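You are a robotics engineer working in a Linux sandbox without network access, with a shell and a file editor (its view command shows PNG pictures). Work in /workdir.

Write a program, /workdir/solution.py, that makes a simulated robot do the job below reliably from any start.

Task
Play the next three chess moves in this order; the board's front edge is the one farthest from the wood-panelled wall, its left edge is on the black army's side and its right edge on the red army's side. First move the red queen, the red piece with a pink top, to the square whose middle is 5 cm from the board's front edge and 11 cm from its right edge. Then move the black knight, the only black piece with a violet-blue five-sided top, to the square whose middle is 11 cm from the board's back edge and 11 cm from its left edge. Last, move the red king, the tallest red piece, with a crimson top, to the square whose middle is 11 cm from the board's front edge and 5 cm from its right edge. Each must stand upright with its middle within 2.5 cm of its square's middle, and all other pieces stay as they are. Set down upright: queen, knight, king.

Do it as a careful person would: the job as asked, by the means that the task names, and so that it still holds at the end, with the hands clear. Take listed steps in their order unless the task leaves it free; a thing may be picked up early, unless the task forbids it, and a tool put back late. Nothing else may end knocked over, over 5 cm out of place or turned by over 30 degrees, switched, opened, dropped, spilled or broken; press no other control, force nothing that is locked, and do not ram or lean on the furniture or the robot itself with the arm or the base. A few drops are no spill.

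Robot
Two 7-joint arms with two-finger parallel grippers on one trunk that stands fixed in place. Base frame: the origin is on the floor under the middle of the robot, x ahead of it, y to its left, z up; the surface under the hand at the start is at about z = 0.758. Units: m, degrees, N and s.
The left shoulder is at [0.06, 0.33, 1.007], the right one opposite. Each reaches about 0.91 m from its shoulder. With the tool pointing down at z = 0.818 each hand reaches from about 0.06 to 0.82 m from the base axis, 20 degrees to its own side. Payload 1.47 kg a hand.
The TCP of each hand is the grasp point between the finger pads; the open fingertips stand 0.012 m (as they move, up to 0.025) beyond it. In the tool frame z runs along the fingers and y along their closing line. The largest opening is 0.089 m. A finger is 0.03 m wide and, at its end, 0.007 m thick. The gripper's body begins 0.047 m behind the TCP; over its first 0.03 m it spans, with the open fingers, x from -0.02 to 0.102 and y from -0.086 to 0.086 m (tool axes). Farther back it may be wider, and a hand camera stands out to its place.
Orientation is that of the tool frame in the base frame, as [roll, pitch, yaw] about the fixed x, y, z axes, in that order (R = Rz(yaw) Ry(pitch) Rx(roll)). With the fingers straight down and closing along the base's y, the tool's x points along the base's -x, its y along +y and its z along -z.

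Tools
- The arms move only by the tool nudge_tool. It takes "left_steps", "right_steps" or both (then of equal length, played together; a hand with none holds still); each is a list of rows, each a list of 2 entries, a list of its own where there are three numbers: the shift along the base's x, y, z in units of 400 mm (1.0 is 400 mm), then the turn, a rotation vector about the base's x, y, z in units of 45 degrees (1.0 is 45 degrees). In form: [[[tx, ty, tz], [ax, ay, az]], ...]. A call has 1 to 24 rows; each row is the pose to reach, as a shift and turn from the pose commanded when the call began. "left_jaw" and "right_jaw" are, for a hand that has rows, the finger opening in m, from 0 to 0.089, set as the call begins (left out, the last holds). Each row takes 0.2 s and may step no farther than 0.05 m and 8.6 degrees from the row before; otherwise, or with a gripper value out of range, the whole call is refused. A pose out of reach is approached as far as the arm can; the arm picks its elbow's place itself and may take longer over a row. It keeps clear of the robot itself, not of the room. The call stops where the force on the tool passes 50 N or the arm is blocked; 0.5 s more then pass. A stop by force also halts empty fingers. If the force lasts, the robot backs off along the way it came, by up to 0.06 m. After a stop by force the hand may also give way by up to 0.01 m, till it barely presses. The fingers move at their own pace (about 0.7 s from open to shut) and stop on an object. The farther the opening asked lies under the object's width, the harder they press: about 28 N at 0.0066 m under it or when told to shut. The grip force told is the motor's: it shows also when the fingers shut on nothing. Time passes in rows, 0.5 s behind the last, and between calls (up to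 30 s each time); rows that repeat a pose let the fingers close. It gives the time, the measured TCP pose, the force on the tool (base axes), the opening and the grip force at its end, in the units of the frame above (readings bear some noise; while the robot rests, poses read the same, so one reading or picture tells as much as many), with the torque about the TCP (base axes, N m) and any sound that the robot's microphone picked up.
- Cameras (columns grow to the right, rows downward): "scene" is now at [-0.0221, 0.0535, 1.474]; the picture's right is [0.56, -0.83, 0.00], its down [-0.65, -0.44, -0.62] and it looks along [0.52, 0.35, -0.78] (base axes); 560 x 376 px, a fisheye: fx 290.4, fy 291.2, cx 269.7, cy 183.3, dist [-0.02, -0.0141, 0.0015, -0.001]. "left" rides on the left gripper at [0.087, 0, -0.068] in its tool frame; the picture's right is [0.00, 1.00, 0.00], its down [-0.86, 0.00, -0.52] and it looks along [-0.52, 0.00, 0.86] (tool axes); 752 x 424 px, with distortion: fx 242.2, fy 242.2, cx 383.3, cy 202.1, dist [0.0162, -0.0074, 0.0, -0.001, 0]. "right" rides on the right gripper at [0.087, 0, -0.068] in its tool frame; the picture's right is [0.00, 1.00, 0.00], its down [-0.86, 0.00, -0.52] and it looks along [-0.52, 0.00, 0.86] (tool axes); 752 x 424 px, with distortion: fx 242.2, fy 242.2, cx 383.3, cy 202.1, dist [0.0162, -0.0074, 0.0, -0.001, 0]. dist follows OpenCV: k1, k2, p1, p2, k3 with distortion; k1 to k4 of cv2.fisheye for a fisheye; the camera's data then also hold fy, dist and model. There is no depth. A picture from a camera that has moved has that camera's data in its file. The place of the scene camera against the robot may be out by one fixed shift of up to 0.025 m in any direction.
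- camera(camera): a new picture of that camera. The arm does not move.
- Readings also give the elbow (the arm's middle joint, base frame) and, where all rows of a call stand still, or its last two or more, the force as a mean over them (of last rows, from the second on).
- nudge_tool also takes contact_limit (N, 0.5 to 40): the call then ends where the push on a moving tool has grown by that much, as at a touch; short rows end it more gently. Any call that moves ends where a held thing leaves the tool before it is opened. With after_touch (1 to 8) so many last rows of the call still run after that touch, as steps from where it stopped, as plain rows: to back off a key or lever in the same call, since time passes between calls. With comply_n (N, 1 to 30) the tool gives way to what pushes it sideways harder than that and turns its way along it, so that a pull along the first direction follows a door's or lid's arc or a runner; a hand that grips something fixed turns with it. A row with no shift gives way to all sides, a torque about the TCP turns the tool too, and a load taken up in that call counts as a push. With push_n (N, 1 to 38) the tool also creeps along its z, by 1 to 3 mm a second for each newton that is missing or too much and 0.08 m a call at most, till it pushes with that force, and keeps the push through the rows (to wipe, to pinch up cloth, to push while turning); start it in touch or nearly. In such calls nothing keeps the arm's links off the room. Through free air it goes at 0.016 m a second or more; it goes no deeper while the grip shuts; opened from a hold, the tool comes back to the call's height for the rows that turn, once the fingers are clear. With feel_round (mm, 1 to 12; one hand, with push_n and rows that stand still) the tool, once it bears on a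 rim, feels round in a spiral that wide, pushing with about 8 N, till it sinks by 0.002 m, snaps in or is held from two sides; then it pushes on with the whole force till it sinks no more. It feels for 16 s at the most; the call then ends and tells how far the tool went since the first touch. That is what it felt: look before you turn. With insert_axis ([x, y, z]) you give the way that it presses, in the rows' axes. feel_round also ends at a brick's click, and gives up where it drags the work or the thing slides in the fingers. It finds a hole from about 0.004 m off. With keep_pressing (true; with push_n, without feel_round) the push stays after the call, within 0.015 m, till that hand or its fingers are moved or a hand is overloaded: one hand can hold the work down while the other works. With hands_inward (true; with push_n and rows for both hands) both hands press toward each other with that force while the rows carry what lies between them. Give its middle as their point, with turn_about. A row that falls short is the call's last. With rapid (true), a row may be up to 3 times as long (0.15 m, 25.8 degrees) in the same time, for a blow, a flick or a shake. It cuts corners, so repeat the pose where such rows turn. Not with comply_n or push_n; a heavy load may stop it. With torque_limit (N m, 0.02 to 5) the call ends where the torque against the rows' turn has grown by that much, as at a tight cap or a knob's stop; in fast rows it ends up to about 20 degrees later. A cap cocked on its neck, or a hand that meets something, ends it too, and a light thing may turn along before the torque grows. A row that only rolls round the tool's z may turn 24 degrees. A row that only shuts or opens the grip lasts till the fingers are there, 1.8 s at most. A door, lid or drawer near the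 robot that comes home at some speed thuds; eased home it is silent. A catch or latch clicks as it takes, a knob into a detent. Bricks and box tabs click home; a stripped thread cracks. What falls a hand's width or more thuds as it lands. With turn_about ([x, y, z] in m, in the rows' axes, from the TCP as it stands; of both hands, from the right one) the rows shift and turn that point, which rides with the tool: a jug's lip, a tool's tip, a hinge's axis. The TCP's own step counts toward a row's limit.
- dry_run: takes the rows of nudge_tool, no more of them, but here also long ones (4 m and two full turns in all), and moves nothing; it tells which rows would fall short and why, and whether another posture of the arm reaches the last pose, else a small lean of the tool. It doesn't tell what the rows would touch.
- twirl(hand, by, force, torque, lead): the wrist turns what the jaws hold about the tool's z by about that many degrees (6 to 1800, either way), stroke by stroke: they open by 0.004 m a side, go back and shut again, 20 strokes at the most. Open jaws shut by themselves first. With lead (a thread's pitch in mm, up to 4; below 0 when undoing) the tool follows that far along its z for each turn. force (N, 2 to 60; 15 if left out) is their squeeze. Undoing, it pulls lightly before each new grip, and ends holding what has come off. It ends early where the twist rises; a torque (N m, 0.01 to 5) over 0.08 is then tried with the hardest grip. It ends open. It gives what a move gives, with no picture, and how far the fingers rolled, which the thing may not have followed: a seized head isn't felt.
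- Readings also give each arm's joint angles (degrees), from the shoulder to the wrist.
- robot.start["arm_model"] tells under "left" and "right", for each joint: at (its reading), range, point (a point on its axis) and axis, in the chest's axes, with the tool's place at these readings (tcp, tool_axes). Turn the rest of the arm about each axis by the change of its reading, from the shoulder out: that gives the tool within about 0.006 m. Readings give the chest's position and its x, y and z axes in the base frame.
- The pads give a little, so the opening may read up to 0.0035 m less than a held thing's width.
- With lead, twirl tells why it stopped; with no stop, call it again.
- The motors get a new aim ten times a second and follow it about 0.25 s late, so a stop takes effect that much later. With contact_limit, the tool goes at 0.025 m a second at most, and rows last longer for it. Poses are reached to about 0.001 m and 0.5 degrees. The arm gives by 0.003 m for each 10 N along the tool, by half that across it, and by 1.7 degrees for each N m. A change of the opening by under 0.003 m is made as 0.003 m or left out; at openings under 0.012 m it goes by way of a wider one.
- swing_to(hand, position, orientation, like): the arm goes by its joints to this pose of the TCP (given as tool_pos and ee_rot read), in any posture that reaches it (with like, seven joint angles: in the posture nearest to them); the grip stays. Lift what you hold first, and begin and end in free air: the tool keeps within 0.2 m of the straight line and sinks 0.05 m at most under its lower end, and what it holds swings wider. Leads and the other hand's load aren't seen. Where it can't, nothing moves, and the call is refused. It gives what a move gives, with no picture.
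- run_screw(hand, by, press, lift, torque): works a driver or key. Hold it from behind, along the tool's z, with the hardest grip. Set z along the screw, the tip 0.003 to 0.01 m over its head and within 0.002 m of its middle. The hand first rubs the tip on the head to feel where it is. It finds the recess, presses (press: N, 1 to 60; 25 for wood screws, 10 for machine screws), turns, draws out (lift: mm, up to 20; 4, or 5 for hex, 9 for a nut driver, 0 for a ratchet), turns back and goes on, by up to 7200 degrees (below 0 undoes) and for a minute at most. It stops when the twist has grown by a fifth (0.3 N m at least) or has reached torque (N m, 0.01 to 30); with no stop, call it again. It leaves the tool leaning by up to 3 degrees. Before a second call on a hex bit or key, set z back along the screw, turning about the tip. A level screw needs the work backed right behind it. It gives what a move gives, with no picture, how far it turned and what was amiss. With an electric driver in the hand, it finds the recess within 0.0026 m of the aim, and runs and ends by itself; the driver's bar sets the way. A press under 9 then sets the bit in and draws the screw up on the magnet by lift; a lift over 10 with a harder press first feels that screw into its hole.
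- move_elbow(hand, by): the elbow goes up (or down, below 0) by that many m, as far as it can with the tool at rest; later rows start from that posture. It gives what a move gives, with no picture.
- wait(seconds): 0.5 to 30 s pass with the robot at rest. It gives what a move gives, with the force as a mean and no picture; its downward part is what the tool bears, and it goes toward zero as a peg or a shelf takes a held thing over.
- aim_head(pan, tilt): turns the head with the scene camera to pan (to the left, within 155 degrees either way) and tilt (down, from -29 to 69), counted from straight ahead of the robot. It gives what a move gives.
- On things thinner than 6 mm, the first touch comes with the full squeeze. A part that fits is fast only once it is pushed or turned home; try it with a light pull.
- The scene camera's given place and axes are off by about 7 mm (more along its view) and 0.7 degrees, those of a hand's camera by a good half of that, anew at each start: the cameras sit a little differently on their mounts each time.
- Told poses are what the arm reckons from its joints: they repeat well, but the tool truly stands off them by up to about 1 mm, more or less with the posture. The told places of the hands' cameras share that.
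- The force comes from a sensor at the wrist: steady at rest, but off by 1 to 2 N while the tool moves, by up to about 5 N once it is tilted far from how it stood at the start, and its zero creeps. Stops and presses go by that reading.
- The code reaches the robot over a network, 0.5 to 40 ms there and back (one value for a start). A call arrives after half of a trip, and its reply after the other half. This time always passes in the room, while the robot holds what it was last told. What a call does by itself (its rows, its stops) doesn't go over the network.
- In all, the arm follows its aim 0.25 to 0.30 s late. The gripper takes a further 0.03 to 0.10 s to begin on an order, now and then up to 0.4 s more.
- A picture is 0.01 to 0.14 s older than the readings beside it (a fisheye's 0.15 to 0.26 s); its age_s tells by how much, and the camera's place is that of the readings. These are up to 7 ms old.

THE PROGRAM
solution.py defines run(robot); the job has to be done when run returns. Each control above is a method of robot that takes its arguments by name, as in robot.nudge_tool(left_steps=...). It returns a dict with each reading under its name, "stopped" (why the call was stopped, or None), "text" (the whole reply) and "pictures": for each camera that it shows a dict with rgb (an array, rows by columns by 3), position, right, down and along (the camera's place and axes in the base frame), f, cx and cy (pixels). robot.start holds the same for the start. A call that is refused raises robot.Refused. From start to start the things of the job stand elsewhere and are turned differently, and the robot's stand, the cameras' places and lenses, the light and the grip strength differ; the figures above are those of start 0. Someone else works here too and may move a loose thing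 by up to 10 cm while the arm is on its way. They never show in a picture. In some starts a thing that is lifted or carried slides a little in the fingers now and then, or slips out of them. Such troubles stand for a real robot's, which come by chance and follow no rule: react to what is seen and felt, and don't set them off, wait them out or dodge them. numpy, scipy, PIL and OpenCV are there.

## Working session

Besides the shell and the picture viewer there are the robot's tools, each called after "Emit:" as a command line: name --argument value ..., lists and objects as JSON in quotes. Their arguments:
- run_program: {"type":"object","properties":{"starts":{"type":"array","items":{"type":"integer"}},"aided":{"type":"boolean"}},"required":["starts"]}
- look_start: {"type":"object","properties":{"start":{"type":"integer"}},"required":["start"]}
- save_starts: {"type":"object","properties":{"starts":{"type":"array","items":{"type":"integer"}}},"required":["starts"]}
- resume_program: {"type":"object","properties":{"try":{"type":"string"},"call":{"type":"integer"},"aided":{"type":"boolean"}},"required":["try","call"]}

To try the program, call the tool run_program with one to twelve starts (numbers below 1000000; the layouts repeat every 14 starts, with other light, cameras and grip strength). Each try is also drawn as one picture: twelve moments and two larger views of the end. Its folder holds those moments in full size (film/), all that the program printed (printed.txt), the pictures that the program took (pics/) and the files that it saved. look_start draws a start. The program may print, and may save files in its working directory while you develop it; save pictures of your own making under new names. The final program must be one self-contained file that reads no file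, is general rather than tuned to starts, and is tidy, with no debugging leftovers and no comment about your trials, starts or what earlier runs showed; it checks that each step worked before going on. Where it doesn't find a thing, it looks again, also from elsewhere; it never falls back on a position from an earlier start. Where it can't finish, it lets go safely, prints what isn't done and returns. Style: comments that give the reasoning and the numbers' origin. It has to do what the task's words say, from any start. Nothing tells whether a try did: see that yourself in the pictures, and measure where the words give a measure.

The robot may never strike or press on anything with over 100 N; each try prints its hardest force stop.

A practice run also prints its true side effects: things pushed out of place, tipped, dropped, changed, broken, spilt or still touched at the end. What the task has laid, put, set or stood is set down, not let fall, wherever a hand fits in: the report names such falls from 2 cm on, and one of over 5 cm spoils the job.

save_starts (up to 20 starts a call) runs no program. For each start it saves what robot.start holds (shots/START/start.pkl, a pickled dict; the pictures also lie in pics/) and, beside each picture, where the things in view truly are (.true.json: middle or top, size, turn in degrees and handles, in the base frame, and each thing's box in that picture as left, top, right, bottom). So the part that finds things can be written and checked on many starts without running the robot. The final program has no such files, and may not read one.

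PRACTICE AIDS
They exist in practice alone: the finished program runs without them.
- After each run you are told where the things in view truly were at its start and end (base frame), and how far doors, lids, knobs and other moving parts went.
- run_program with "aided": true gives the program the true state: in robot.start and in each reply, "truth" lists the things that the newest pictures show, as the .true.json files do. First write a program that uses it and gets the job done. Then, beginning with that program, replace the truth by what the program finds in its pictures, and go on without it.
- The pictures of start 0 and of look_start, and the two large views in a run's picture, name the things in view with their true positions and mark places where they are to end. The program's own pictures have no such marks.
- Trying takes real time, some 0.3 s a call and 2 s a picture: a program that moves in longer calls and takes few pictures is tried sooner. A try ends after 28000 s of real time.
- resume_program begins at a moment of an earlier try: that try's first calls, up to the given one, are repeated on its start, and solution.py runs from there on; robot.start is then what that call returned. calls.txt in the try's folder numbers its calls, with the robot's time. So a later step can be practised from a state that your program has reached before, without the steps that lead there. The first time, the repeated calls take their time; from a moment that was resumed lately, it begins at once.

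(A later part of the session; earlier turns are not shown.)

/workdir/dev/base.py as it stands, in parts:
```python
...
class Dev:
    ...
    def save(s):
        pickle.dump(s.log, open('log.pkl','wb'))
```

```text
go right [ 0.45 -0.33  1.02] 11 [-0.1 -0.4 -0.1] [ 0.1 -0.2 -0.1] [-54.4, -41.9, 43.4, 137.6, 35.4, 63.8, -28.7] None
go left [0.6278 0.0816 0.971 ] 7 [-0.1  1.   0.6] [-0.2  1.1  0.6] [13.0, 12.9, 11.1, 109.8, -4.5, 32.7, 2.8] None
go left [0.6579 0.0244 0.9622] 7 [0.3 2.1 0.4] [0.1 1.2 0.6] [31.4, 35.6, -0.4, 70.7, -14.0, 67.1, 67.1] None
go left [0.5947 0.0961 0.8978] 8 [0.4 0.  0.1] [ 0.2 -0.2  0.1] [51.5, 18.4, -39.7, 130.5, -55.9, -18.9, 55.4] None
go left [0.6903 0.0983 0.9622] 8 [1.  0.1 0. ] [ 0.7 -0.2 -0.1] [-14.6, 45.9, 50.7, 69.4, -22.9, 69.3, -49.0] None
go left [0.6681 0.064  0.9375] 7 [ 0.1  0.6 -0.2] [ 0.   0.4 -0.1] [-0.1, 38.5, 34.6, 76.1, -23.5, 64.3, 12.2] None
go left [0.45 0.33 1.02] 8 [-0.8  0.1 -0.1] [ 0.   0.2 -0.5] [-26.0, -31.1, 22.1, 139.3, 15.5, 55.8, -12.7] None
go right [0.6323 0.0098 0.971 ] 9 [ 0.7 -0.9  1. ] [ 0.7 -0.8  0.8] [-100.8, -37.0, 118.1, 94.6, 46.5, 47.0, -27.4] None
go right [6.963e-01 9.000e-04 9.622e-01] 7 [ 0.4 -0.3  0.1] [ 0.2 -0.7  0.6] [-141.8, -56.8, 138.7, 41.8, 48.0, 85.3, -74.3] None
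go right [ 0.6011 -0.0087  0.8978] 8 [ 0.3 -0.7  0.9] [-0.2 -0.4  0.3] [-106.9, -27.2, 141.9, 114.0, 97.2, 6.4, -80.5] None
go right [0.6551 0.0703 0.9622] 8 [-0.3 -0.6 -0.3] [-0.  -0.5  0.2] [-120.0, -63.2, 115.6, 43.1, 43.1, 83.3, 46.2] None
go right [0.67   0.0322 0.9375] 7 [ 0.2 -0.  -0.3] [ 0.2 -0.1 -0.2] [-124.7, -57.1, 125.4, 53.9, 45.7, 78.1, -17.2] None
go right [ 0.45 -0.33  1.02] 10 [ 0.1 -0.2  0.2] [ 0.  -0.1  0.2] [-53.9, -41.4, 43.0, 137.5, 34.9, 63.6, -28.4] None

start 10: the program ran to its end; ended at 59 s after 47 calls; force stops 0; side effects: none; picture: runs/003_start10/film.png
truly, at the start (base frame, m): chess queen middle [0.714, -0.152, 0.801], turned -31.0 degrees; chess square g5 top [0.63, -0.066, 0.778], turned -90.0 degrees; chess knight middle [0.656, -0.003, 0.798], turned -78.0 degrees; chess square d4 top [0.712, -0.034, 0.778], turned -90.0 degrees; chess king middle [0.685, -0.151, 0.803], turned -48.0 degrees; chess square e7 top [0.686, -0.122, 0.778], turned -90.0 degrees; chess rook middle [0.596, 0.048, 0.795], turned -90.0 degrees; usb plug middle [0.573, 0.178, 0.762], turned -124.0 degrees; chess bishop middle [0.659, 0.047, 0.798], turned 2.0 degrees; chess pawn middle [0.601, 0.02, 0.793], turned -52.0 degrees; chess king middle [0.686, 0.054, 0.803], turned -10.0 degrees; chess pawn middle [0.627, 0.02, 0.793], turned 60.0 degrees; chess pawn middle [0.654, 0.022, 0.793], turned -60.0 degrees; chess queen middle [0.712, 0.055, 0.801], turned -60.0 degrees; chess pawn middle [0.681, 0.021, 0.793], turned 0.0 degrees; chess rook middle [0.604, -0.152, 0.795], turned -91.0 degrees
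truly, at the end (base frame, m): chess square g5 top [0.63, -0.066, 0.778], turned -90.0 degrees; chess knight middle [0.656, -0.003, 0.798], turned -78.0 degrees; chess square d4 top [0.712, -0.034, 0.778], turned -90.0 degrees; chess king middle [0.685, -0.151, 0.803], turned -48.0 degrees; chess square e7 top [0.686, -0.122, 0.778], turned -90.0 degrees; usb plug middle [0.573, 0.178, 0.762], turned -124.0 degrees; chess rook middle [0.604, -0.152, 0.795], turned -91.0 degrees; chess knight middle [0.632, -0.153, 0.798], turned -60.0 degrees; chess pawn middle [0.604, -0.121, 0.793], turned -98.0 degrees; chess bishop middle [0.657, -0.15, 0.798], turned -4.0 degrees; chess pawn middle [0.628, -0.122, 0.793], turned -140.0 degrees; chess pawn middle [0.656, -0.121, 0.793], turned -35.0 degrees; usb lead middle [0.722, 0.257, 0.76]; chess rook middle [0.596, 0.048, 0.795], turned -90.0 degrees; chess pawn middle [0.601, 0.02, 0.793], turned -52.0 degrees; chess board middle [0.701, -0.113, 0.769], turned -90.0 degrees
truly, parts that move: chess board half turns from 0 (shut) to 180 (open) degrees: 0 at the start, 0 to 0 on the way, 0 at the end
go left [0.45 0.33 1.02] 11 [-0.1  0.3 -0.1] [ 0.2  0.3 -0.2] [-8.4, -17.0, 7.3, 125.4, 2.4, 71.6, -92.3] None
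go left [0.45 0.33 1.02] 11 [-0.4  0.   0.5] [-0.4  0.2  0.5] [-22.8, -30.7, 19.5, 139.4, 13.3, 55.4, -10.6] None
go right [ 0.45 -0.33  1.02] 11 [-0.3 -0.2  0.7] [0.  0.1 0.5] [68.0, -33.7, -54.6, 124.0, -27.4, 78.6, -65.7] None
go right [ 0.45 -0.33  1.02] 11 [-0.1  0.   0.2] [-0.2  0.   0.2] [38.9, -34.8, -32.5, 138.9, -23.9, 58.1, 19.2] None
go left [ 0.6323 -0.0098  0.971 ] 9 [-0.1  0.9  0.6] [-0.1  0.9  0.5] [-2.3, 26.0, 38.7, 97.1, -25.7, 38.8, 16.4] None
go left [ 0.6551 -0.0703  0.9622] 7 [-0.2  0.3  1.5] [-0.   0.5  0.5] [30.4, 52.7, 19.1, 43.4, -29.3, 80.3, 69.7] None
go left [0.6011 0.0087 0.8978] 8 [-0.3 -0.2 -0.3] [-0.3 -0.1 -0.2] [20.4, 22.8, 0.9, 112.1, -95.1, -6.6, 88.1] None
go left [ 6.963e-01 -9.000e-04  9.622e-01] 8 [ 0.5  1.6 -1.4] [-0.5 -0.  -0.4] [2.4, 61.0, 58.0, 43.7, -36.8, 81.5, -48.0] None
go left [ 0.67   -0.0322  0.9375] 7 [ 0.6  0.1 -0.5] [ 0.6  0.2 -0.5] [8.5, 54.5, 47.1, 54.4, -39.2, 75.8, 14.9] None
go left [0.45 0.33 1.02] 10 [-0.4  0.1 -0.4] [ 0.4  0.  -0.5] [-41.4, -35.7, 34.4, 138.7, 25.7, 58.7, -20.9] None
go right [ 0.6278 -0.0816  0.971 ] 7 [ 0.1 -0.1 -0.4] [-0.5  0.5 -0.2] [54.8, 15.1, -33.2, 109.5, 14.4, 33.4, -9.5] None
go right [ 0.6903 -0.0983  0.9622] 7 [ 0.  -0.4 -0.7] [-0.2 -0.2 -0.5] [28.0, 37.3, -18.8, 69.5, 26.7, 70.2, -73.5] None
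go right [ 0.5947 -0.0961  0.8978] 8 [-0.4 -0.2 -0.1] [-0.3  0.3 -0. ] [41.5, 16.9, -10.0, 116.1, 125.0, -4.6, -117.2] None
go right [ 0.6579 -0.0244  0.9622] 8 [-0.  -0.  -1.1] [-0.   0.3  0. ] [69.4, 57.4, -72.5, 68.0, 44.2, 76.5, 39.9] None
go right [ 0.6681 -0.064   0.9375] 7 [ 0.1 -0.4  0.9] [-0.1 -0.1  0.5] [61.1, 49.2, -60.8, 74.9, 45.3, 71.7, -22.4] None
go right [ 0.45 -0.33  1.02] 8 [-0.2  0.1  0. ] [0.2 0.3 0. ] [121.2, 44.6, -134.0, 137.1, 38.9, 66.2, -31.3] None

start 11: the program ran to its end; ended at 61 s after 47 calls; force stops 0; side effects: none; picture: runs/003_start11/film.png
truly, at the start (base frame, m): chess queen middle [0.714, -0.102, 0.801], turned -31.0 degrees; chess square g5 top [0.63, -0.016, 0.778], turned -90.0 degrees; chess knight middle [0.656, 0.047, 0.798], turned -78.0 degrees; chess square d4 top [0.712, 0.016, 0.778], turned -90.0 degrees; chess king middle [0.685, -0.101, 0.803], turned -48.0 degrees; chess square e7 top [0.686, -0.072, 0.778], turned -90.0 degrees; chess rook middle [0.604, -0.102, 0.795], turned -91.0 degrees; chess knight middle [0.632, -0.103, 0.798], turned -60.0 degrees; chess pawn middle [0.604, -0.071, 0.793], turned -98.0 degrees; chess bishop middle [0.657, -0.1, 0.798], turned -4.0 degrees; chess pawn middle [0.628, -0.072, 0.793], turned -140.0 degrees; chess pawn middle [0.656, -0.071, 0.793], turned -35.0 degrees; chess rook middle [0.596, 0.098, 0.795], turned -90.0 degrees; usb plug middle [0.573, 0.228, 0.762], turned -124.0 degrees; chess bishop middle [0.743, -0.102, 0.798], turned -32.0 degrees; chess board middle [0.701, -0.063, 0.769], turned -90.0 degrees
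truly, at the end (base frame, m): chess square g5 top [0.63, -0.016, 0.778], turned -90.0 degrees; chess knight middle [0.656, 0.047, 0.798], turned -78.0 degrees; chess square d4 top [0.712, 0.016, 0.778], turned -90.0 degrees; chess king middle [0.685, -0.101, 0.803], turned -48.0 degrees; chess square e7 top [0.686, -0.072, 0.778], turned -90.0 degrees; usb plug middle [0.573, 0.228, 0.762], turned -124.0 degrees; chess rook middle [0.596, 0.098, 0.795], turned -90.0 degrees; chess rook middle [0.604, -0.102, 0.795], turned -91.0 degrees; chess knight middle [0.632, -0.103, 0.798], turned -60.0 degrees; chess pawn middle [0.601, 0.07, 0.793], turned -52.0 degrees; usb lead middle [0.722, 0.307, 0.76]; chess pawn middle [0.604, -0.071, 0.793], turned -98.0 degrees; chess bishop middle [0.657, -0.1, 0.798], turned -4.0 degrees; chess bishop middle [0.659, 0.097, 0.798], turned 2.0 degrees; chess pawn middle [0.628, -0.072, 0.793], turned -140.0 degrees; chess pawn middle [0.627, 0.07, 0.793], turned 60.0 degrees
go left [0.45 0.33 1.02] 11 [ 0.  -0.4 -0.4] [ 0.  -0.5 -0.3] [54.4, -25.6, -45.8, 124.7, -18.7, 74.8, -73.4] None
go left [0.45 0.33 1.02] 11 [ 0.2 -0.1  0.1] [ 0.2 -0.2  0.1] [29.1, -31.9, -24.7, 139.3, -17.6, 56.1, 14.1] None
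go right [ 0.45 -0.33  1.02] 11 [0.1 0.  0. ] [ 0.1  0.  -0.3] [58.6, -27.7, -48.8, 124.6, -21.1, 75.6, -71.3] None
go right [ 0.45 -0.33  1.02] 11 [ 0.2 -0.2 -0.1] [ 0.3 -0.1 -0.1] [32.1, -32.4, -27.2, 138.9, -18.9, 56.9, 15.3] None
go left [0.63   0.0361 0.971 ] 8 [-0.   0.   0.4] [0.1 1.  0.5] [44.5, 17.6, -19.0, 104.0, 9.8, 34.7, -6.5] None
go left [ 0.6564 -0.0229  0.9622] 7 [0.7 0.7 0.7] [0.4 0.2 0.8] [50.7, 45.1, -28.9, 59.8, 7.6, 71.1, 56.5] None
go left [0.5978 0.0527 0.8978] 8 [ 0.5 -0.4  0.1] [ 0.2 -0.4 -0. ] [31.6, 16.9, -6.8, 132.0, -11.6, -14.3, 11.2] None
go left [0.6934 0.0488 0.9622] 8 [ 0.2 -0.1 -0.1] [ 0.1 -0.  -0.1] [-5.9, 51.0, 49.6, 59.5, -25.0, 73.3, -49.2] None
go left [0.669  0.016  0.9375] 7 [ 0.3  0.1 -0. ] [ 0.1 -0.4 -0.1] [6.4, 43.6, 34.1, 67.7, -25.2, 67.4, 12.0] None
go left [0.45 0.33 1.02] 9 [-0.4  0.   0.4] [ 0.1 -0.4  0.4] [-24.7, -30.8, 21.1, 139.1, 14.5, 55.8, -11.7] None
go right [ 0.63   -0.0361  0.971 ] 8 [-0.2 -0.6  0.3] [-0.2 -0.5  0.3] [47.9, 18.0, -22.8, 104.0, 11.9, 34.9, -7.7] None
go right [ 0.6934 -0.0488  0.9622] 7 [ 0.2  0.7 -0.7] [ 0.2  0.5 -0.6] [23.7, 42.1, -6.9, 60.5, 19.2, 71.5, -68.7] None
go right [ 0.5978 -0.0527  0.8978] 8 [-0.1 -0.2 -1.2] [ 0.3  0.6 -0.1] [5.7, 21.6, 34.8, 122.6, 68.3, -18.0, -68.1] None
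go right [0.6564 0.0229 0.9622] 8 [-0.5  0.3 -0.8] [-0.6  0.5 -0.5] [60.2, 50.5, -48.6, 59.9, 24.3, 73.0, 49.3] None
go right [ 0.669  -0.016   0.9375] 7 [-0.4  0.9 -0.3] [ 0.1  0.6 -0.4] [48.5, 43.8, -34.8, 67.7, 26.0, 67.5, -12.2] None
go right [ 0.45 -0.33  1.02] 9 [0.5 0.4 0.1] [0.6 0.4 0.1] [49.1, -38.8, -39.9, 138.0, -31.1, 61.4, 25.3] None

start 13: the program ran to its end; ended at 58 s after 47 calls; force stops 0; side effects: none; picture: runs/003_start13/film.png
truly, at the start (base frame, m): chess queen middle [0.714, -0.102, 0.801], turned -31.0 degrees; chess square g5 top [0.63, -0.016, 0.778], turned -90.0 degrees; chess knight middle [0.656, 0.047, 0.798], turned -78.0 degrees; chess square d4 top [0.712, 0.016, 0.778], turned -90.0 degrees; chess king middle [0.685, -0.101, 0.803], turned -48.0 degrees; chess square e7 top [0.686, -0.072, 0.778], turned -90.0 degrees; chess rook middle [0.596, 0.098, 0.795], turned -90.0 degrees; chess bishop middle [0.659, 0.097, 0.798], turned 2.0 degrees; chess pawn middle [0.601, 0.07, 0.793], turned -52.0 degrees; chess king middle [0.686, 0.104, 0.803], turned -10.0 degrees; chess pawn middle [0.627, 0.07, 0.793], turned 60.0 degrees; chess pawn middle [0.654, 0.072, 0.793], turned -60.0 degrees; usb plug middle [0.573, 0.228, 0.762], turned -124.0 degrees; chess queen middle [0.712, 0.105, 0.801], turned -60.0 degrees; chess pawn middle [0.681, 0.071, 0.793], turned 0.0 degrees; chess pawn middle [0.708, 0.07, 0.793], turned 30.0 degrees
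truly, at the end (base frame, m): chess square g5 top [0.63, -0.016, 0.778], turned -90.0 degrees; chess knight middle [0.656, 0.047, 0.798], turned -78.0 degrees; chess square d4 top [0.712, 0.016, 0.778], turned -90.0 degrees; chess king middle [0.685, -0.101, 0.803], turned -48.0 degrees; chess square e7 top [0.686, -0.072, 0.778], turned -90.0 degrees; usb plug middle [0.573, 0.228, 0.762], turned -124.0 degrees; chess rook middle [0.596, 0.098, 0.795], turned -90.0 degrees; chess rook middle [0.604, -0.102, 0.795], turned -91.0 degrees; chess knight middle [0.632, -0.103, 0.798], turned -60.0 degrees; usb lead middle [0.722, 0.307, 0.76]; chess pawn middle [0.601, 0.07, 0.793], turned -52.0 degrees; chess pawn middle [0.604, -0.071, 0.793], turned -98.0 degrees; chess bishop middle [0.657, -0.1, 0.798], turned -4.0 degrees; chess bishop middle [0.659, 0.097, 0.798], turned 2.0 degrees; chess pawn middle [0.628, -0.072, 0.793], turned -140.0 degrees; chess pawn middle [0.627, 0.07, 0.793], turned 60.0 degrees
go left [0.45 0.33 1.02] 11 [ 0.1  0.3 -0.1] [0.2 0.3 0. ] [-19.4, -17.8, 17.0, 125.5, 5.6, 71.7, -95.1] None
go left [0.45 0.33 1.02] 11 [0.  0.3 0.2] [-0.1  0.1  0.2] [-34.2, -33.3, 28.7, 139.1, 20.9, 57.1, -17.1] None
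go right [ 0.45 -0.33  1.02] 11 [0.3 0.7 0.1] [0.5 0.5 0. ] [-117.1, 30.1, 128.4, 124.4, -23.8, 76.7, -68.7] None
go right [ 0.45 -0.33  1.02] 11 [0.5 0.4 0. ] [ 0.4  0.5 -0.1] [-143.8, 33.8, 149.6, 138.9, -21.8, 57.3, 17.6] None
go left [0.63   0.0361 0.971 ] 8 [0.2 0.5 0.3] [ 0.2  0.3 -0.1] [-16.5, 24.7, 49.9, 102.8, -30.4, 38.5, 19.8] None
go left [ 0.6564 -0.0229  0.9622] 7 [ 0.   0.2 -0.4] [ 0.   0.6 -0.3] [19.2, 45.0, 28.7, 59.2, -34.8, 75.8, 74.7] None
go left [0.5978 0.0527 0.8978] 8 [-0.5  0.8  0.1] [0.7 0.6 0.2] [-1.5, 20.4, 21.3, 116.3, -105.7, -0.9, 94.5] None
go left [0.6934 0.0488 0.9622] 8 [-0.1  0.1 -0.8] [ 0.2  0.2 -0.2] [-10.1, 55.7, 61.2, 59.4, -35.8, 75.8, -44.9] None
go left [0.669  0.016  0.9375] 7 [-0.   0.8 -0.2] [-0.   0.8 -0.2] [-0.8, 47.9, 48.0, 67.4, -36.8, 70.5, 17.0] None
go left [0.45 0.33 1.02] 9 [-0.6  0.   0. ] [-0.2  0.  -0.2] [-41.8, -35.9, 34.8, 138.7, 25.9, 58.9, -21.1] None
go right [ 0.63   -0.0361  0.971 ] 8 [ 0.6 -0.1 -0.6] [-0.2  0.2 -0.6] [-127.6, -18.9, 152.2, 103.8, 14.8, 35.2, -10.0] None
go right [ 0.6934 -0.0488  0.9622] 7 [ 0.1  0.8 -0.3] [ 0.1  0.4 -0.3] [-143.1, -45.7, 148.1, 59.0, 37.4, 76.5, -75.9] None
go right [ 0.5978 -0.0527  0.8978] 8 [-0.3  0.4 -0.4] [ 0.3  0.6 -0.5] [-118.3, -21.4, 152.6, 116.8, 104.3, 0.8, -91.3] None
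go right [0.6564 0.0229 0.9622] 8 [ 0.3  0.7 -0.2] [ 0.4  0.6 -0.4] [-115.1, -57.9, 115.2, 57.8, 39.5, 77.9, 43.9] None
go right [ 0.669  -0.016   0.9375] 7 [ 0.1  0.8 -0.9] [ 0.5  0.1 -0.3] [-123.5, -49.8, 128.4, 66.4, 40.1, 72.2, -18.3] None
go right [ 0.45 -0.33  1.02] 9 [ 0.4  0.6 -0.1] [ 0.5  0.7 -0.2] [-49.8, -39.0, 40.5, 137.8, 31.6, 61.9, -25.5] None
```

```bash
cd /workdir; cat > dev/data.py <<'EOF'
import pickle, numpy as np
STARTS=[0,1,3,4,5,6,7,8,9,10,11,13]
def load(s): return pickle.load(open(f'/workdir/runs/003_start{s}/log.pkl','rb'))
def shift(L):
    return [t for t in L[0]['truth'] if 'g5' in t['name']][0]['top'][1]-0.034
def all_truth():
    T={}
    for s in STARTS:
        L=load(s); dy=shift(L)
        for l in L:
            for t in l['truth']:
                if 'centre' in t and t['name'].split()[-1] in('pawn','rook','knight','bishop','queen','king'):
                    c=np.array(t['centre'])-[0,dy,0]
                    k=[k for k in T if np.hypot(k[0]-c[0],k[1]-c[1])<0.004]
                    if not k: T[(c[0],c[1])]=(t['name'].split()[-1],t['foot_top_z'][1],t['yaw'])
    return T
EOF
python3 - <<'EOF'
import sys; sys.path.insert(0,'/workdir/dev')
from data import *
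from PIL import Image
T=all_truth(); print(len(T))
M=Image.new('RGB',(400*5,330*5))
i=0
for s in STARTS:
    L=load(s)
    for k in (1,7):
        M.paste(Image.fromarray(L[k]['pic']['rgb'][:330,183:583]),((i%5)*400,(i//5)*330)); i+=1
M.save('/tmp/a.png')
EOF
```

```text
26
```

View /tmp/a.png

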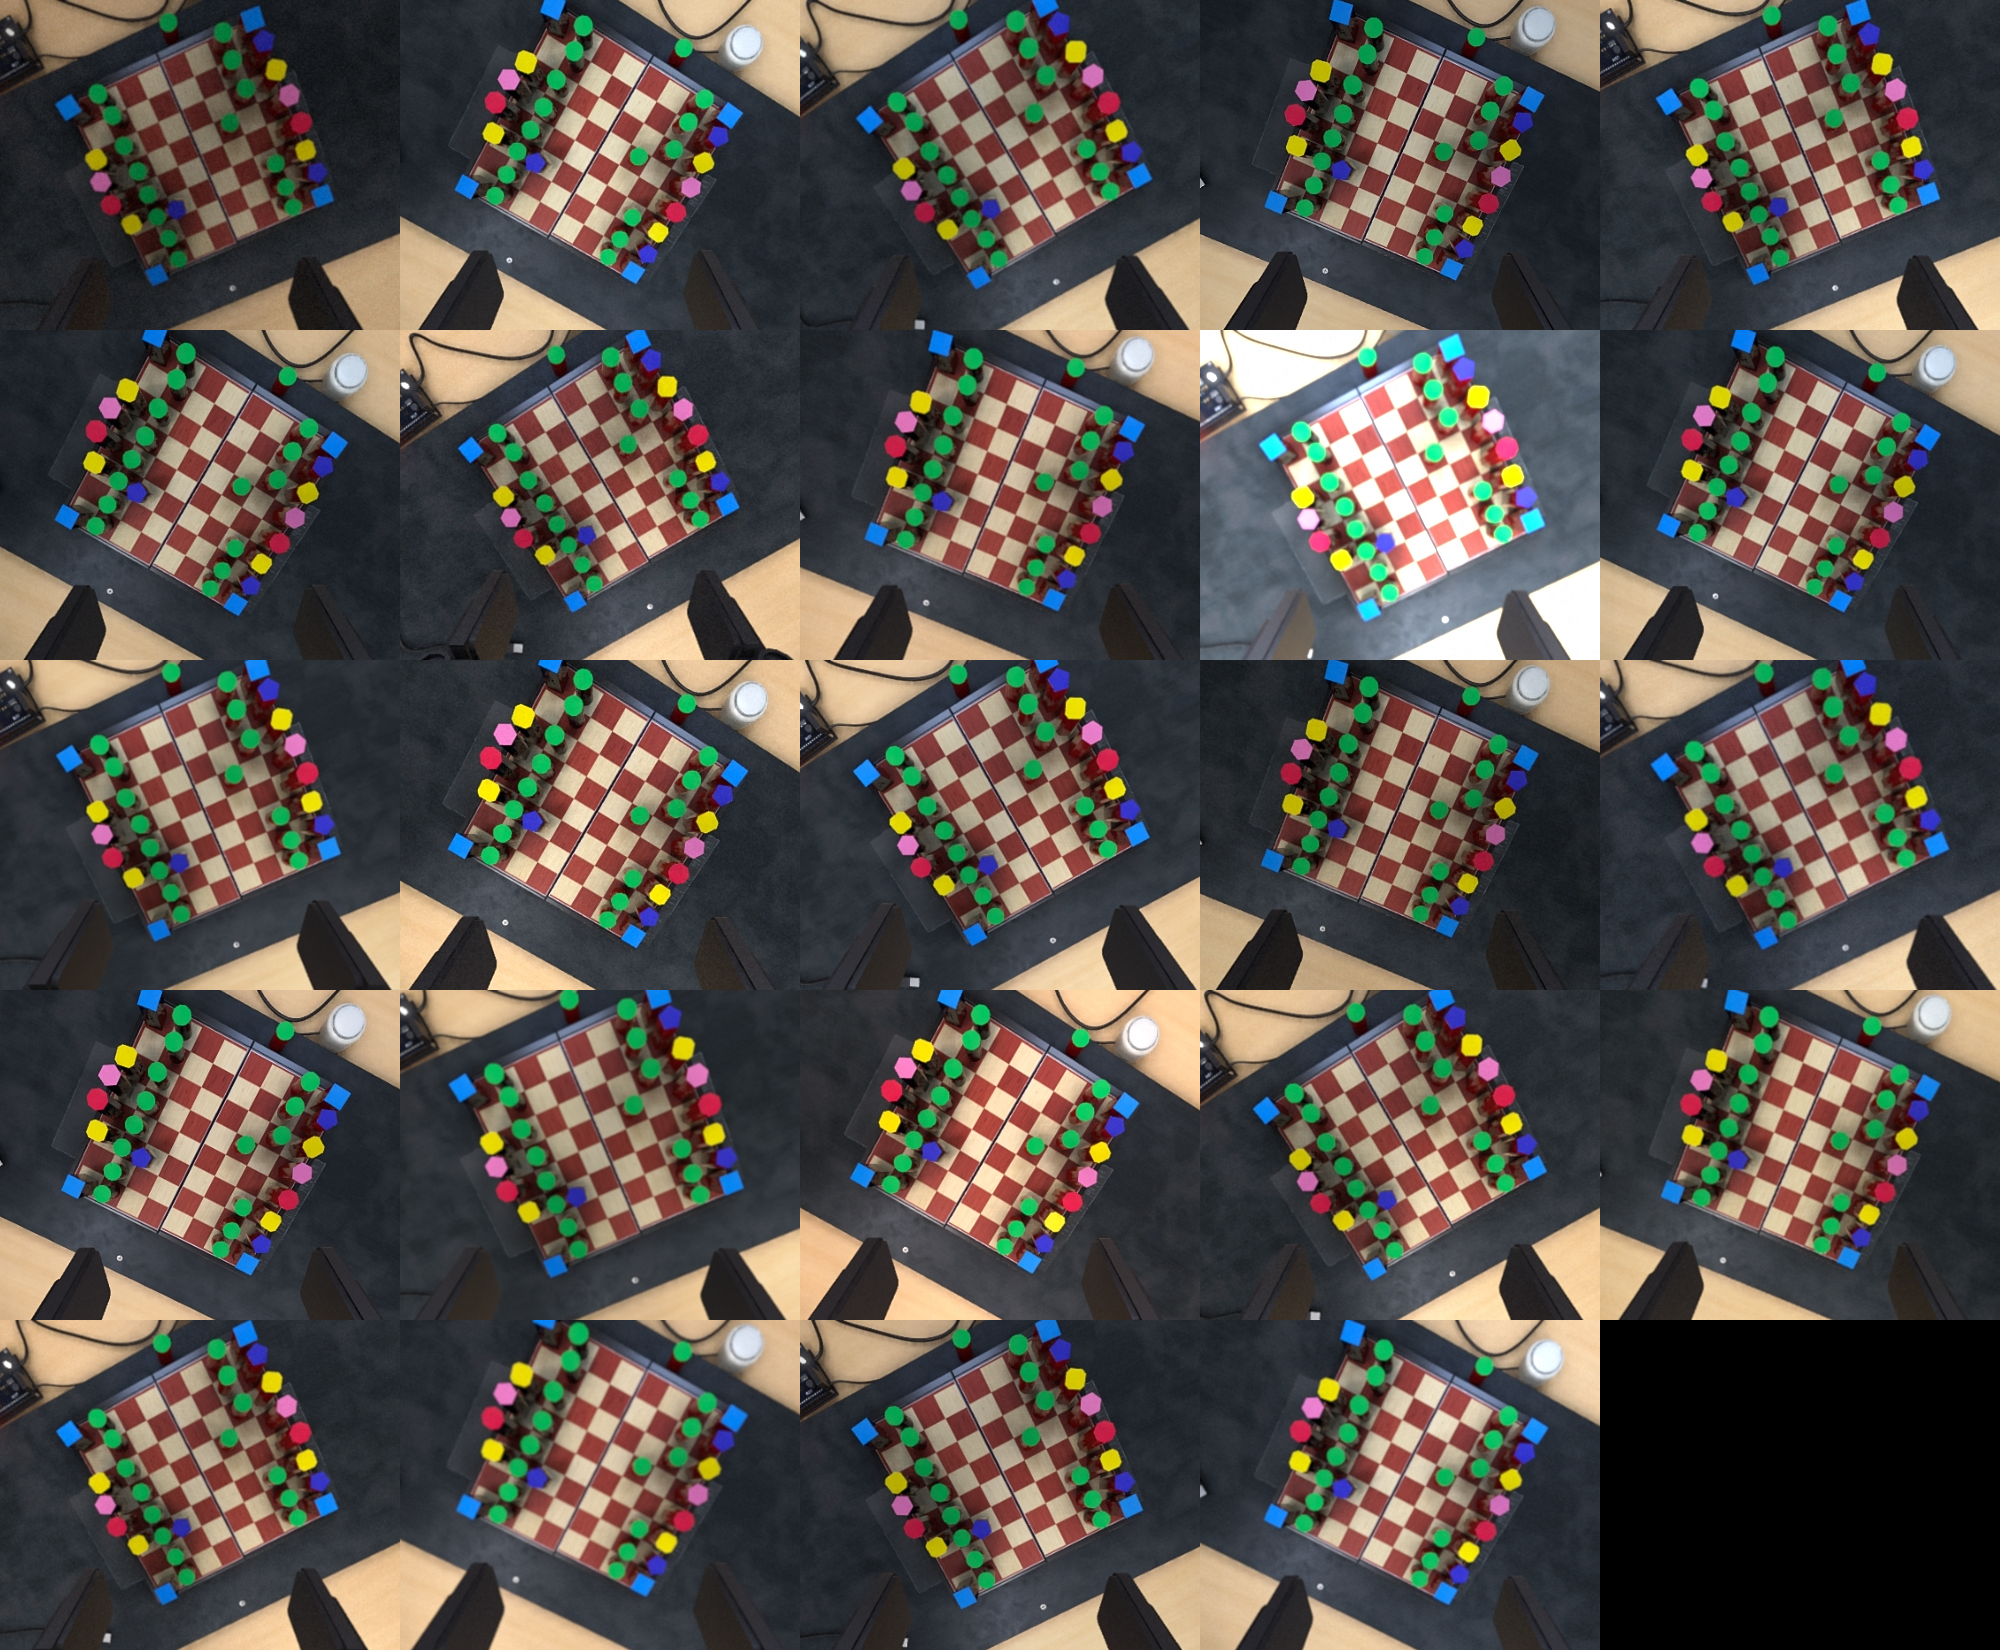

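```bash
cd /workdir; python3 - <<'EOF'
import sys; sys.path.insert(0,'/workdir/dev')
from data import *
import cv2
from PIL import Image
T=all_truth()
def proj(pic,P):
    R=np.array([pic['right'],pic['down'],pic['along']]); X=(np.atleast_2d(P)-pic['position'])@R.T
    K=np.array([[pic['f'],0,pic['cx']],[0,pic['fy'],pic['cy']],[0,0,1]])
    return cv2.projectPoints(X,np.zeros(3),np.zeros(3),K,np.array(pic['dist']))[0][:,0]
S={}
for s in STARTS:
    L=load(s); dy=shift(L)
    print(s,[int(l['pic']['rgb'].mean()) for l in L])
    for k in (1,2,3,4,5,7,8,9,10,11):
        pic=L[k]['pic']; hsv=cv2.cvtColor(cv2.blur(pic['rgb'],(3,3)).astype(np.float32)/255,cv2.COLOR_RGB2HSV)
        items=[((x,y+dy,z),n) for (x,y),(n,z,_) in T.items()]+[((0.63,0.034+dy,0.778),'sq_g5'),((0.658,0.034+dy,0.778),'sq_f5'),((0.63,0.066+dy,0.778),'sq_g4'),((0.658,0.066+dy,0.778),'sq_f4')]
        for P,n in items:
            u,v=proj(pic,np.array(P))[0]
            if 5<u<747 and 5<v<235: S.setdefault(n,[]).append((s,k,*hsv[int(v+.5),int(u+.5)]))
for n,a in S.items():
    a=np.array(a); h=a[:,2].copy()
    if n in('king','queen') or n.startswith('sq'): h=(h+180)%360-180
    bad=(a[:,0]==5)&(a[:,1]<6)
    for nm,m in (('',~bad),('  s5L',bad)):
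        print(n+nm,m.sum(),'H',np.percentile(h[m],[1,5,50,95,99]).round(0),'S',np.percentile(a[m,3],[1,5,50,95,99]).round(2),'V',np.percentile(a[m,4],[1,5,50,95,99]).round(2))
L=load(5)
M=Image.new('RGB',(752*2,424*3))
for i,k in enumerate((1,2,3,4,5,6)): M.paste(Image.fromarray(L[k]['pic']['rgb']),((i%2)*752,(i//2)*424))
M.save('/tmp/a.png')
EOF
```

```text
0 [131, 74, 91, 82, 102, 79, 104, 110, 116, 89, 97, 102, 122]
1 [100, 95, 107, 96, 114, 101, 125, 88, 97, 83, 83, 83, 117]
3 [115, 100, 102, 79, 119, 99, 122, 93, 107, 86, 97, 100, 125]
4 [113, 109, 111, 117, 113, 115, 132, 97, 109, 84, 94, 88, 127]
5 [138, 169, 170, 154, 183, 163, 192, 101, 118, 100, 93, 100, 126]
6 [125, 99, 102, 93, 124, 94, 121, 111, 114, 96, 95, 105, 123]
7 [119, 104, 95, 90, 113, 106, 117, 84, 99, 71, 83, 87, 112]
8 [120, 99, 118, 96, 116, 101, 121, 104, 107, 86, 99, 103, 127]
9 [126, 97, 117, 82, 122, 92, 129, 117, 122, 100, 103, 105, 139]
10 [118, 106, 89, 93, 114, 97, 108, 101, 123, 78, 98, 103, 138]
11 [125, 104, 125, 111, 130, 109, 141, 105, 118, 87, 100, 91, 136]
13 [130, 93, 92, 79, 110, 92, 111, 110, 120, 100, 94, 103, 139]
queen 207 H [-52. -47. -41. -37. -33.] S [0.38 0.42 0.46 0.48 0.5 ] V [0.58 0.7  0.88 1.   1.  ]
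queen  s5L 9 H [-60. -60. -60. -59. -58.] S [0.   0.   0.07 0.15 0.16] V [0.99 0.99 1.   1.   1.  ]
knight 263 H [239. 239. 240. 243. 250.] S [0.64 0.7  0.74 0.76 0.77] V [0.46 0.58 0.74 0.85 0.89]
knight  s5L 13 H [195. 219. 241. 246. 247.] S [0.51 0.52 0.57 0.67 0.71] V [0.89 0.92 1.   1.   1.  ]
king 207 H [-16. -15. -14. -13. -12.] S [0.77 0.82 0.84 0.85 0.86] V [0.62 0.66 0.81 0.95 0.99]
king  s5L 9 H [-28. -28. -25. -23. -22.] S [0.63 0.63 0.66 0.72 0.73] V [0.99 0.99 1.   1.   1.  ]
bishop 376 H [53. 55. 57. 58. 60.] S [0.84 0.89 1.   1.   1.  ] V [0.65 0.72 0.89 1.   1.  ]
bishop  s5L 17 H [60. 60. 60. 60. 60.] S [0.69 0.72 0.94 0.99 1.  ] V [0.99 1.   1.   1.   1.  ]
pawn 1311 H [142. 145. 148. 150. 150.] S [0.75 0.86 0.94 0.99 1.  ] V [0.46 0.56 0.7  0.81 0.87]
pawn  s5L 57 H [139. 147. 157. 165. 166.] S [0.39 0.6  0.78 0.88 0.92] V [0.94 0.96 0.99 1.   1.  ]
rook 115 H [205. 207. 209. 210. 210.] S [0.83 0.86 0.93 0.98 0.98] V [0.75 0.79 0.95 1.   1.  ]
rook  s5L 5 H [180. 180. 180. 181. 181.] S [0.74 0.74 0.78 0.88 0.89] V [0.99 0.99 1.   1.   1.  ]
sq_g5 115 H [2. 3. 4. 6. 6.] S [0.52 0.54 0.59 0.65 0.66] V [0.4  0.45 0.61 0.71 0.74]
sq_g5  s5L 5 H [5. 5. 6. 7. 7.] S [0.35 0.36 0.5  0.59 0.59] V [0.97 0.97 1.   1.   1.  ]
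sq_f5 115 H [35. 37. 41. 46. 47.] S [0.15 0.16 0.21 0.25 0.28] V [0.63 0.72 0.86 0.97 1.  ]
sq_f5  s5L 5 H [-115.  -96.    0.    0.    0.] S [0. 0. 0. 0. 0.] V [1. 1. 1. 1. 1.]
sq_g4 115 H [35. 36. 41. 46. 49.] S [0.15 0.15 0.2  0.26 0.27] V [0.61 0.69 0.86 0.99 1.  ]
sq_g4  s5L 5 H [0. 0. 0. 0. 0.] S [0. 0. 0. 0. 0.] V [1. 1. 1. 1. 1.]
sq_f4 115 H [1. 2. 3. 5. 5.] S [0.5  0.52 0.59 0.65 0.67] V [0.39 0.42 0.55 0.64 0.66]
sq_f4  s5L 5 H [3. 3. 4. 5. 5.] S [0.39 0.4  0.56 0.59 0.59] V [0.9  0.9  0.92 1.   1.  ]
```

View /tmp/a.png

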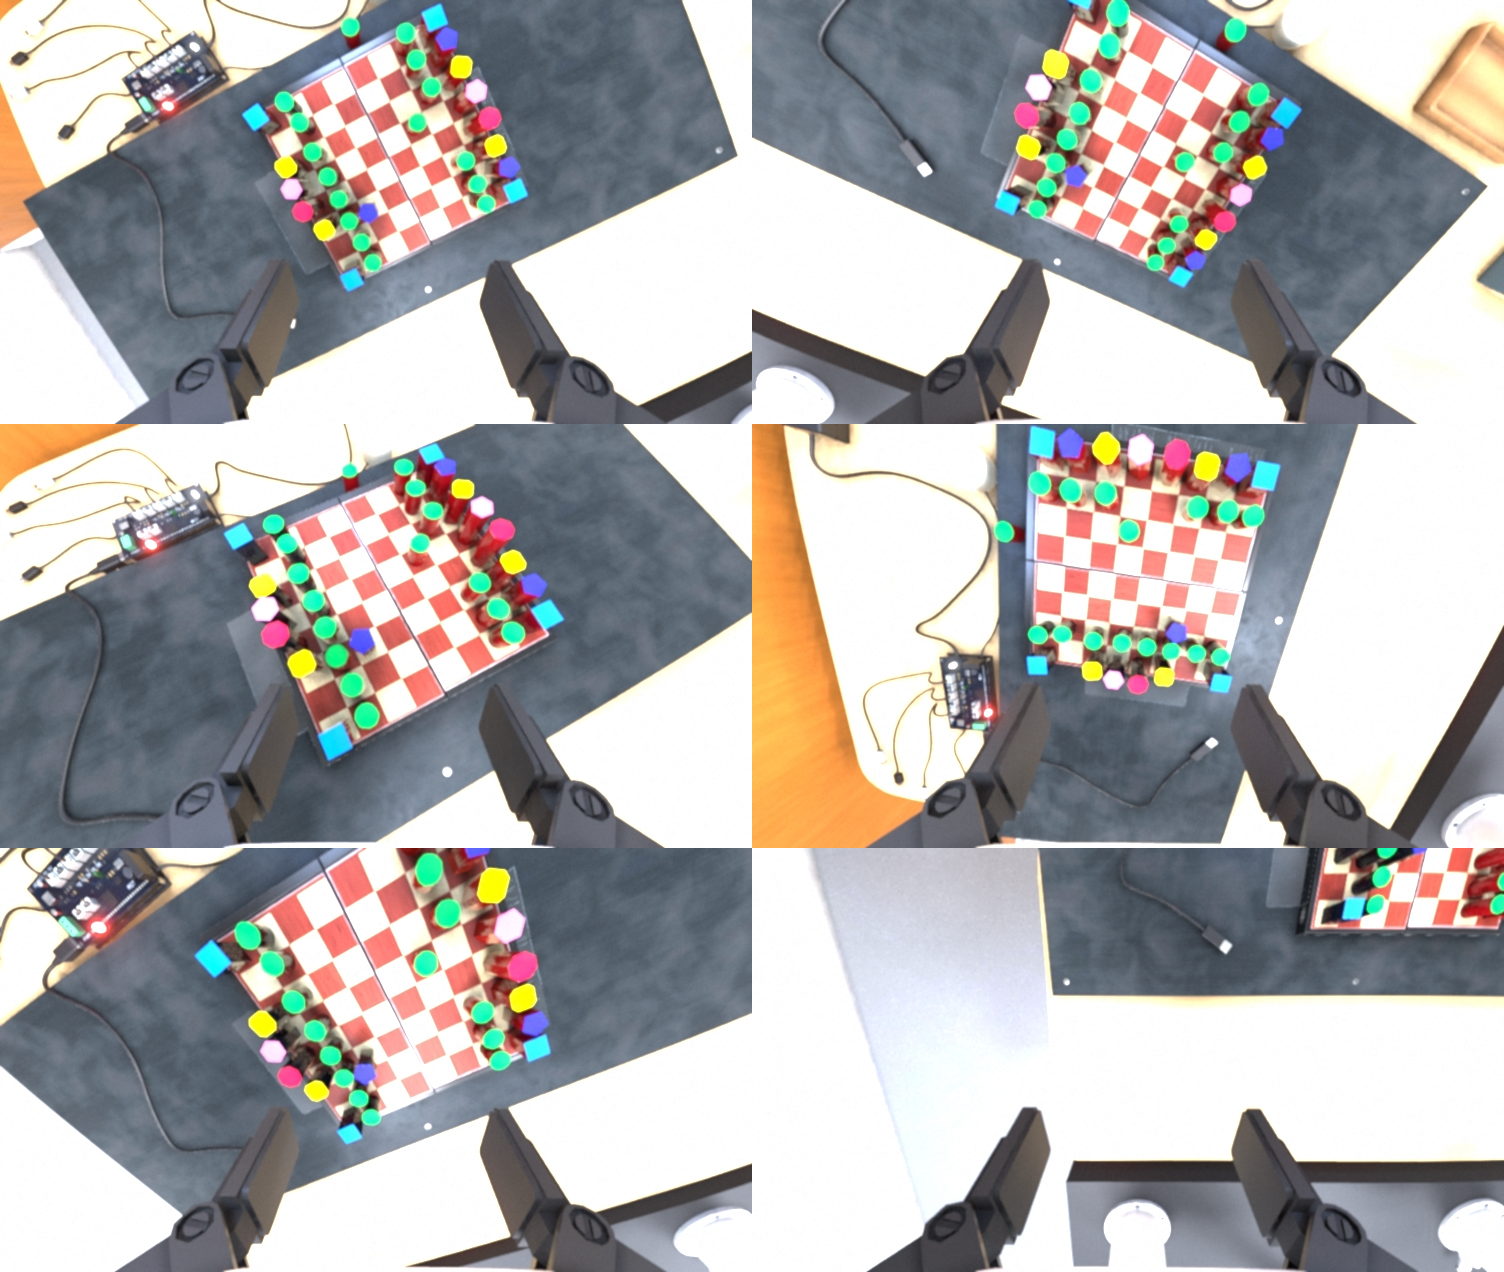

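Emit:
save_starts --starts '[100,101,102,103,104,105,106,107,108,109,110,111,112,113,114,115,116,117,118,119]'

```text
shots/100: start.pkl, pics/000_scene.true.json, pics/000_right.true.json, pics/000_left.true.json
shots/101: start.pkl, pics/000_scene.true.json, pics/000_right.true.json, pics/000_left.true.json
shots/102: start.pkl, pics/000_scene.true.json, pics/000_right.true.json, pics/000_left.true.json
shots/103: start.pkl, pics/000_scene.true.json, pics/000_right.true.json, pics/000_left.true.json
shots/104: start.pkl, pics/000_scene.true.json, pics/000_right.true.json, pics/000_left.true.json
shots/105: start.pkl, pics/000_scene.true.json, pics/000_right.true.json, pics/000_left.true.json
shots/106: start.pkl, pics/000_scene.true.json, pics/000_right.true.json, pics/000_left.true.json
shots/107: start.pkl, pics/000_scene.true.json, pics/000_right.true.json, pics/000_left.true.json
shots/108: start.pkl, pics/000_scene.true.json, pics/000_right.true.json, pics/000_left.true.json
shots/109: start.pkl, pics/000_scene.true.json, pics/000_right.true.json, pics/000_left.true.json
shots/110: start.pkl, pics/000_scene.true.json, pics/000_right.true.json, pics/000_left.true.json
shots/111: start.pkl, pics/000_scene.true.json, pics/000_right.true.json, pics/000_left.true.json
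shots/112: start.pkl, pics/000_scene.true.json, pics/000_right.true.json, pics/000_left.true.json
shots/113: start.pkl, pics/000_scene.true.json, pics/000_right.true.json, pics/000_left.true.json
shots/114: start.pkl, pics/000_scene.true.json, pics/000_right.true.json, pics/000_left.true.json
shots/115: start.pkl, pics/000_scene.true.json, pics/000_right.true.json, pics/000_left.true.json
shots/116: start.pkl, pics/000_scene.true.json, pics/000_right.true.json, pics/000_left.true.json
shots/117: start.pkl, pics/000_scene.true.json, pics/000_right.true.json, pics/000_left.true.json
shots/118: start.pkl, pics/000_scene.true.json, pics/000_right.true.json, pics/000_left.true.json
shots/119: start.pkl, pics/000_scene.true.json, pics/000_right.true.json, pics/000_left.true.json
```

Emit:
save_starts --starts '[120,121,122,123,124,125,126,127,128,129,130,131,132,133,134,135,136,137,138,139]'

```text
shots/120: start.pkl, pics/000_scene.true.json, pics/000_right.true.json, pics/000_left.true.json
shots/121: start.pkl, pics/000_scene.true.json, pics/000_right.true.json, pics/000_left.true.json
shots/122: start.pkl, pics/000_scene.true.json, pics/000_right.true.json, pics/000_left.true.json
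shots/123: start.pkl, pics/000_scene.true.json, pics/000_right.true.json, pics/000_left.true.json
shots/124: start.pkl, pics/000_scene.true.json, pics/000_right.true.json, pics/000_left.true.json
shots/125: start.pkl, pics/000_scene.true.json, pics/000_right.true.json, pics/000_left.true.json
shots/126: start.pkl, pics/000_scene.true.json, pics/000_right.true.json, pics/000_left.true.json
shots/127: start.pkl, pics/000_scene.true.json, pics/000_right.true.json, pics/000_left.true.json
shots/128: start.pkl, pics/000_scene.true.json, pics/000_right.true.json, pics/000_left.true.json
shots/129: start.pkl, pics/000_scene.true.json, pics/000_right.true.json, pics/000_left.true.json
shots/130: start.pkl, pics/000_scene.true.json, pics/000_right.true.json, pics/000_left.true.json
shots/131: start.pkl, pics/000_scene.true.json, pics/000_right.true.json, pics/000_left.true.json
shots/132: start.pkl, pics/000_scene.true.json, pics/000_right.true.json, pics/000_left.true.json
shots/133: start.pkl, pics/000_scene.true.json, pics/000_right.true.json, pics/000_left.true.json
shots/134: start.pkl, pics/000_scene.true.json, pics/000_right.true.json, pics/000_left.true.json
shots/135: start.pkl, pics/000_scene.true.json, pics/000_right.true.json, pics/000_left.true.json
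shots/136: start.pkl, pics/000_scene.true.json, pics/000_right.true.json, pics/000_left.true.json
shots/137: start.pkl, pics/000_scene.true.json, pics/000_right.true.json, pics/000_left.true.json
shots/138: start.pkl, pics/000_scene.true.json, pics/000_right.true.json, pics/000_left.true.json
shots/139: start.pkl, pics/000_scene.true.json, pics/000_right.true.json, pics/000_left.true.json
```

Emit:
save_starts --starts '[140,141,142,143,144,145,146,147,148,149,150,151,152,153,154,155,156,157,158,159]'

```text
shots/140: start.pkl, pics/000_scene.true.json, pics/000_right.true.json, pics/000_left.true.json
shots/141: start.pkl, pics/000_scene.true.json, pics/000_right.true.json, pics/000_left.true.json
shots/142: start.pkl, pics/000_scene.true.json, pics/000_right.true.json, pics/000_left.true.json
shots/143: start.pkl, pics/000_scene.true.json, pics/000_right.true.json, pics/000_left.true.json
shots/144: start.pkl, pics/000_scene.true.json, pics/000_right.true.json, pics/000_left.true.json
shots/145: start.pkl, pics/000_scene.true.json, pics/000_right.true.json, pics/000_left.true.json
shots/146: start.pkl, pics/000_scene.true.json, pics/000_right.true.json, pics/000_left.true.json
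shots/147: start.pkl, pics/000_scene.true.json, pics/000_right.true.json, pics/000_left.true.json
shots/148: start.pkl, pics/000_scene.true.json, pics/000_right.true.json, pics/000_left.true.json
shots/149: start.pkl, pics/000_scene.true.json, pics/000_right.true.json, pics/000_left.true.json
shots/150: start.pkl, pics/000_scene.true.json, pics/000_right.true.json, pics/000_left.true.json
shots/151: start.pkl, pics/000_scene.true.json, pics/000_right.true.json, pics/000_left.true.json
shots/152: start.pkl, pics/000_scene.true.json, pics/000_right.true.json, pics/000_left.true.json
shots/153: start.pkl, pics/000_scene.true.json, pics/000_right.true.json, pics/000_left.true.json
shots/154: start.pkl, pics/000_scene.true.json, pics/000_right.true.json, pics/000_left.true.json
shots/155: start.pkl, pics/000_scene.true.json, pics/000_right.true.json, pics/000_left.true.json
shots/156: start.pkl, pics/000_scene.true.json, pics/000_right.true.json, pics/000_left.true.json
shots/157: start.pkl, pics/000_scene.true.json, pics/000_right.true.json, pics/000_left.true.json
shots/158: start.pkl, pics/000_scene.true.json, pics/000_right.true.json, pics/000_left.true.json
shots/159: start.pkl, pics/000_scene.true.json, pics/000_right.true.json, pics/000_left.true.json
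```

Emit:
save_starts --starts '[160,161,162,163,164,165,166,167,168,169,170,171,172,173,174,175,176,177,178,179]'

```text
shots/160: start.pkl, pics/000_scene.true.json, pics/000_right.true.json, pics/000_left.true.json
shots/161: start.pkl, pics/000_scene.true.json, pics/000_right.true.json, pics/000_left.true.json
shots/162: start.pkl, pics/000_scene.true.json, pics/000_right.true.json, pics/000_left.true.json
shots/163: start.pkl, pics/000_scene.true.json, pics/000_right.true.json, pics/000_left.true.json
shots/164: start.pkl, pics/000_scene.true.json, pics/000_right.true.json, pics/000_left.true.json
shots/165: start.pkl, pics/000_scene.true.json, pics/000_right.true.json, pics/000_left.true.json
shots/166: start.pkl, pics/000_scene.true.json, pics/000_right.true.json, pics/000_left.true.json
shots/167: start.pkl, pics/000_scene.true.json, pics/000_right.true.json, pics/000_left.true.json
shots/168: start.pkl, pics/000_scene.true.json, pics/000_right.true.json, pics/000_left.true.json
shots/169: start.pkl, pics/000_scene.true.json, pics/000_right.true.json, pics/000_left.true.json
shots/170: start.pkl, pics/000_scene.true.json, pics/000_right.true.json, pics/000_left.true.json
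shots/171: start.pkl, pics/000_scene.true.json, pics/000_right.true.json, pics/000_left.true.json
shots/172: start.pkl, pics/000_scene.true.json, pics/000_right.true.json, pics/000_left.true.json
shots/173: start.pkl, pics/000_scene.true.json, pics/000_right.true.json, pics/000_left.true.json
shots/174: start.pkl, pics/000_scene.true.json, pics/000_right.true.json, pics/000_left.true.json
shots/175: start.pkl, pics/000_scene.true.json, pics/000_right.true.json, pics/000_left.true.json
shots/176: start.pkl, pics/000_scene.true.json, pics/000_right.true.json, pics/000_left.true.json
shots/177: start.pkl, pics/000_scene.true.json, pics/000_right.true.json, pics/000_left.true.json
shots/178: start.pkl, pics/000_scene.true.json, pics/000_right.true.json, pics/000_left.true.json
shots/179: start.pkl, pics/000_scene.true.json, pics/000_right.true.json, pics/000_left.true.json
```

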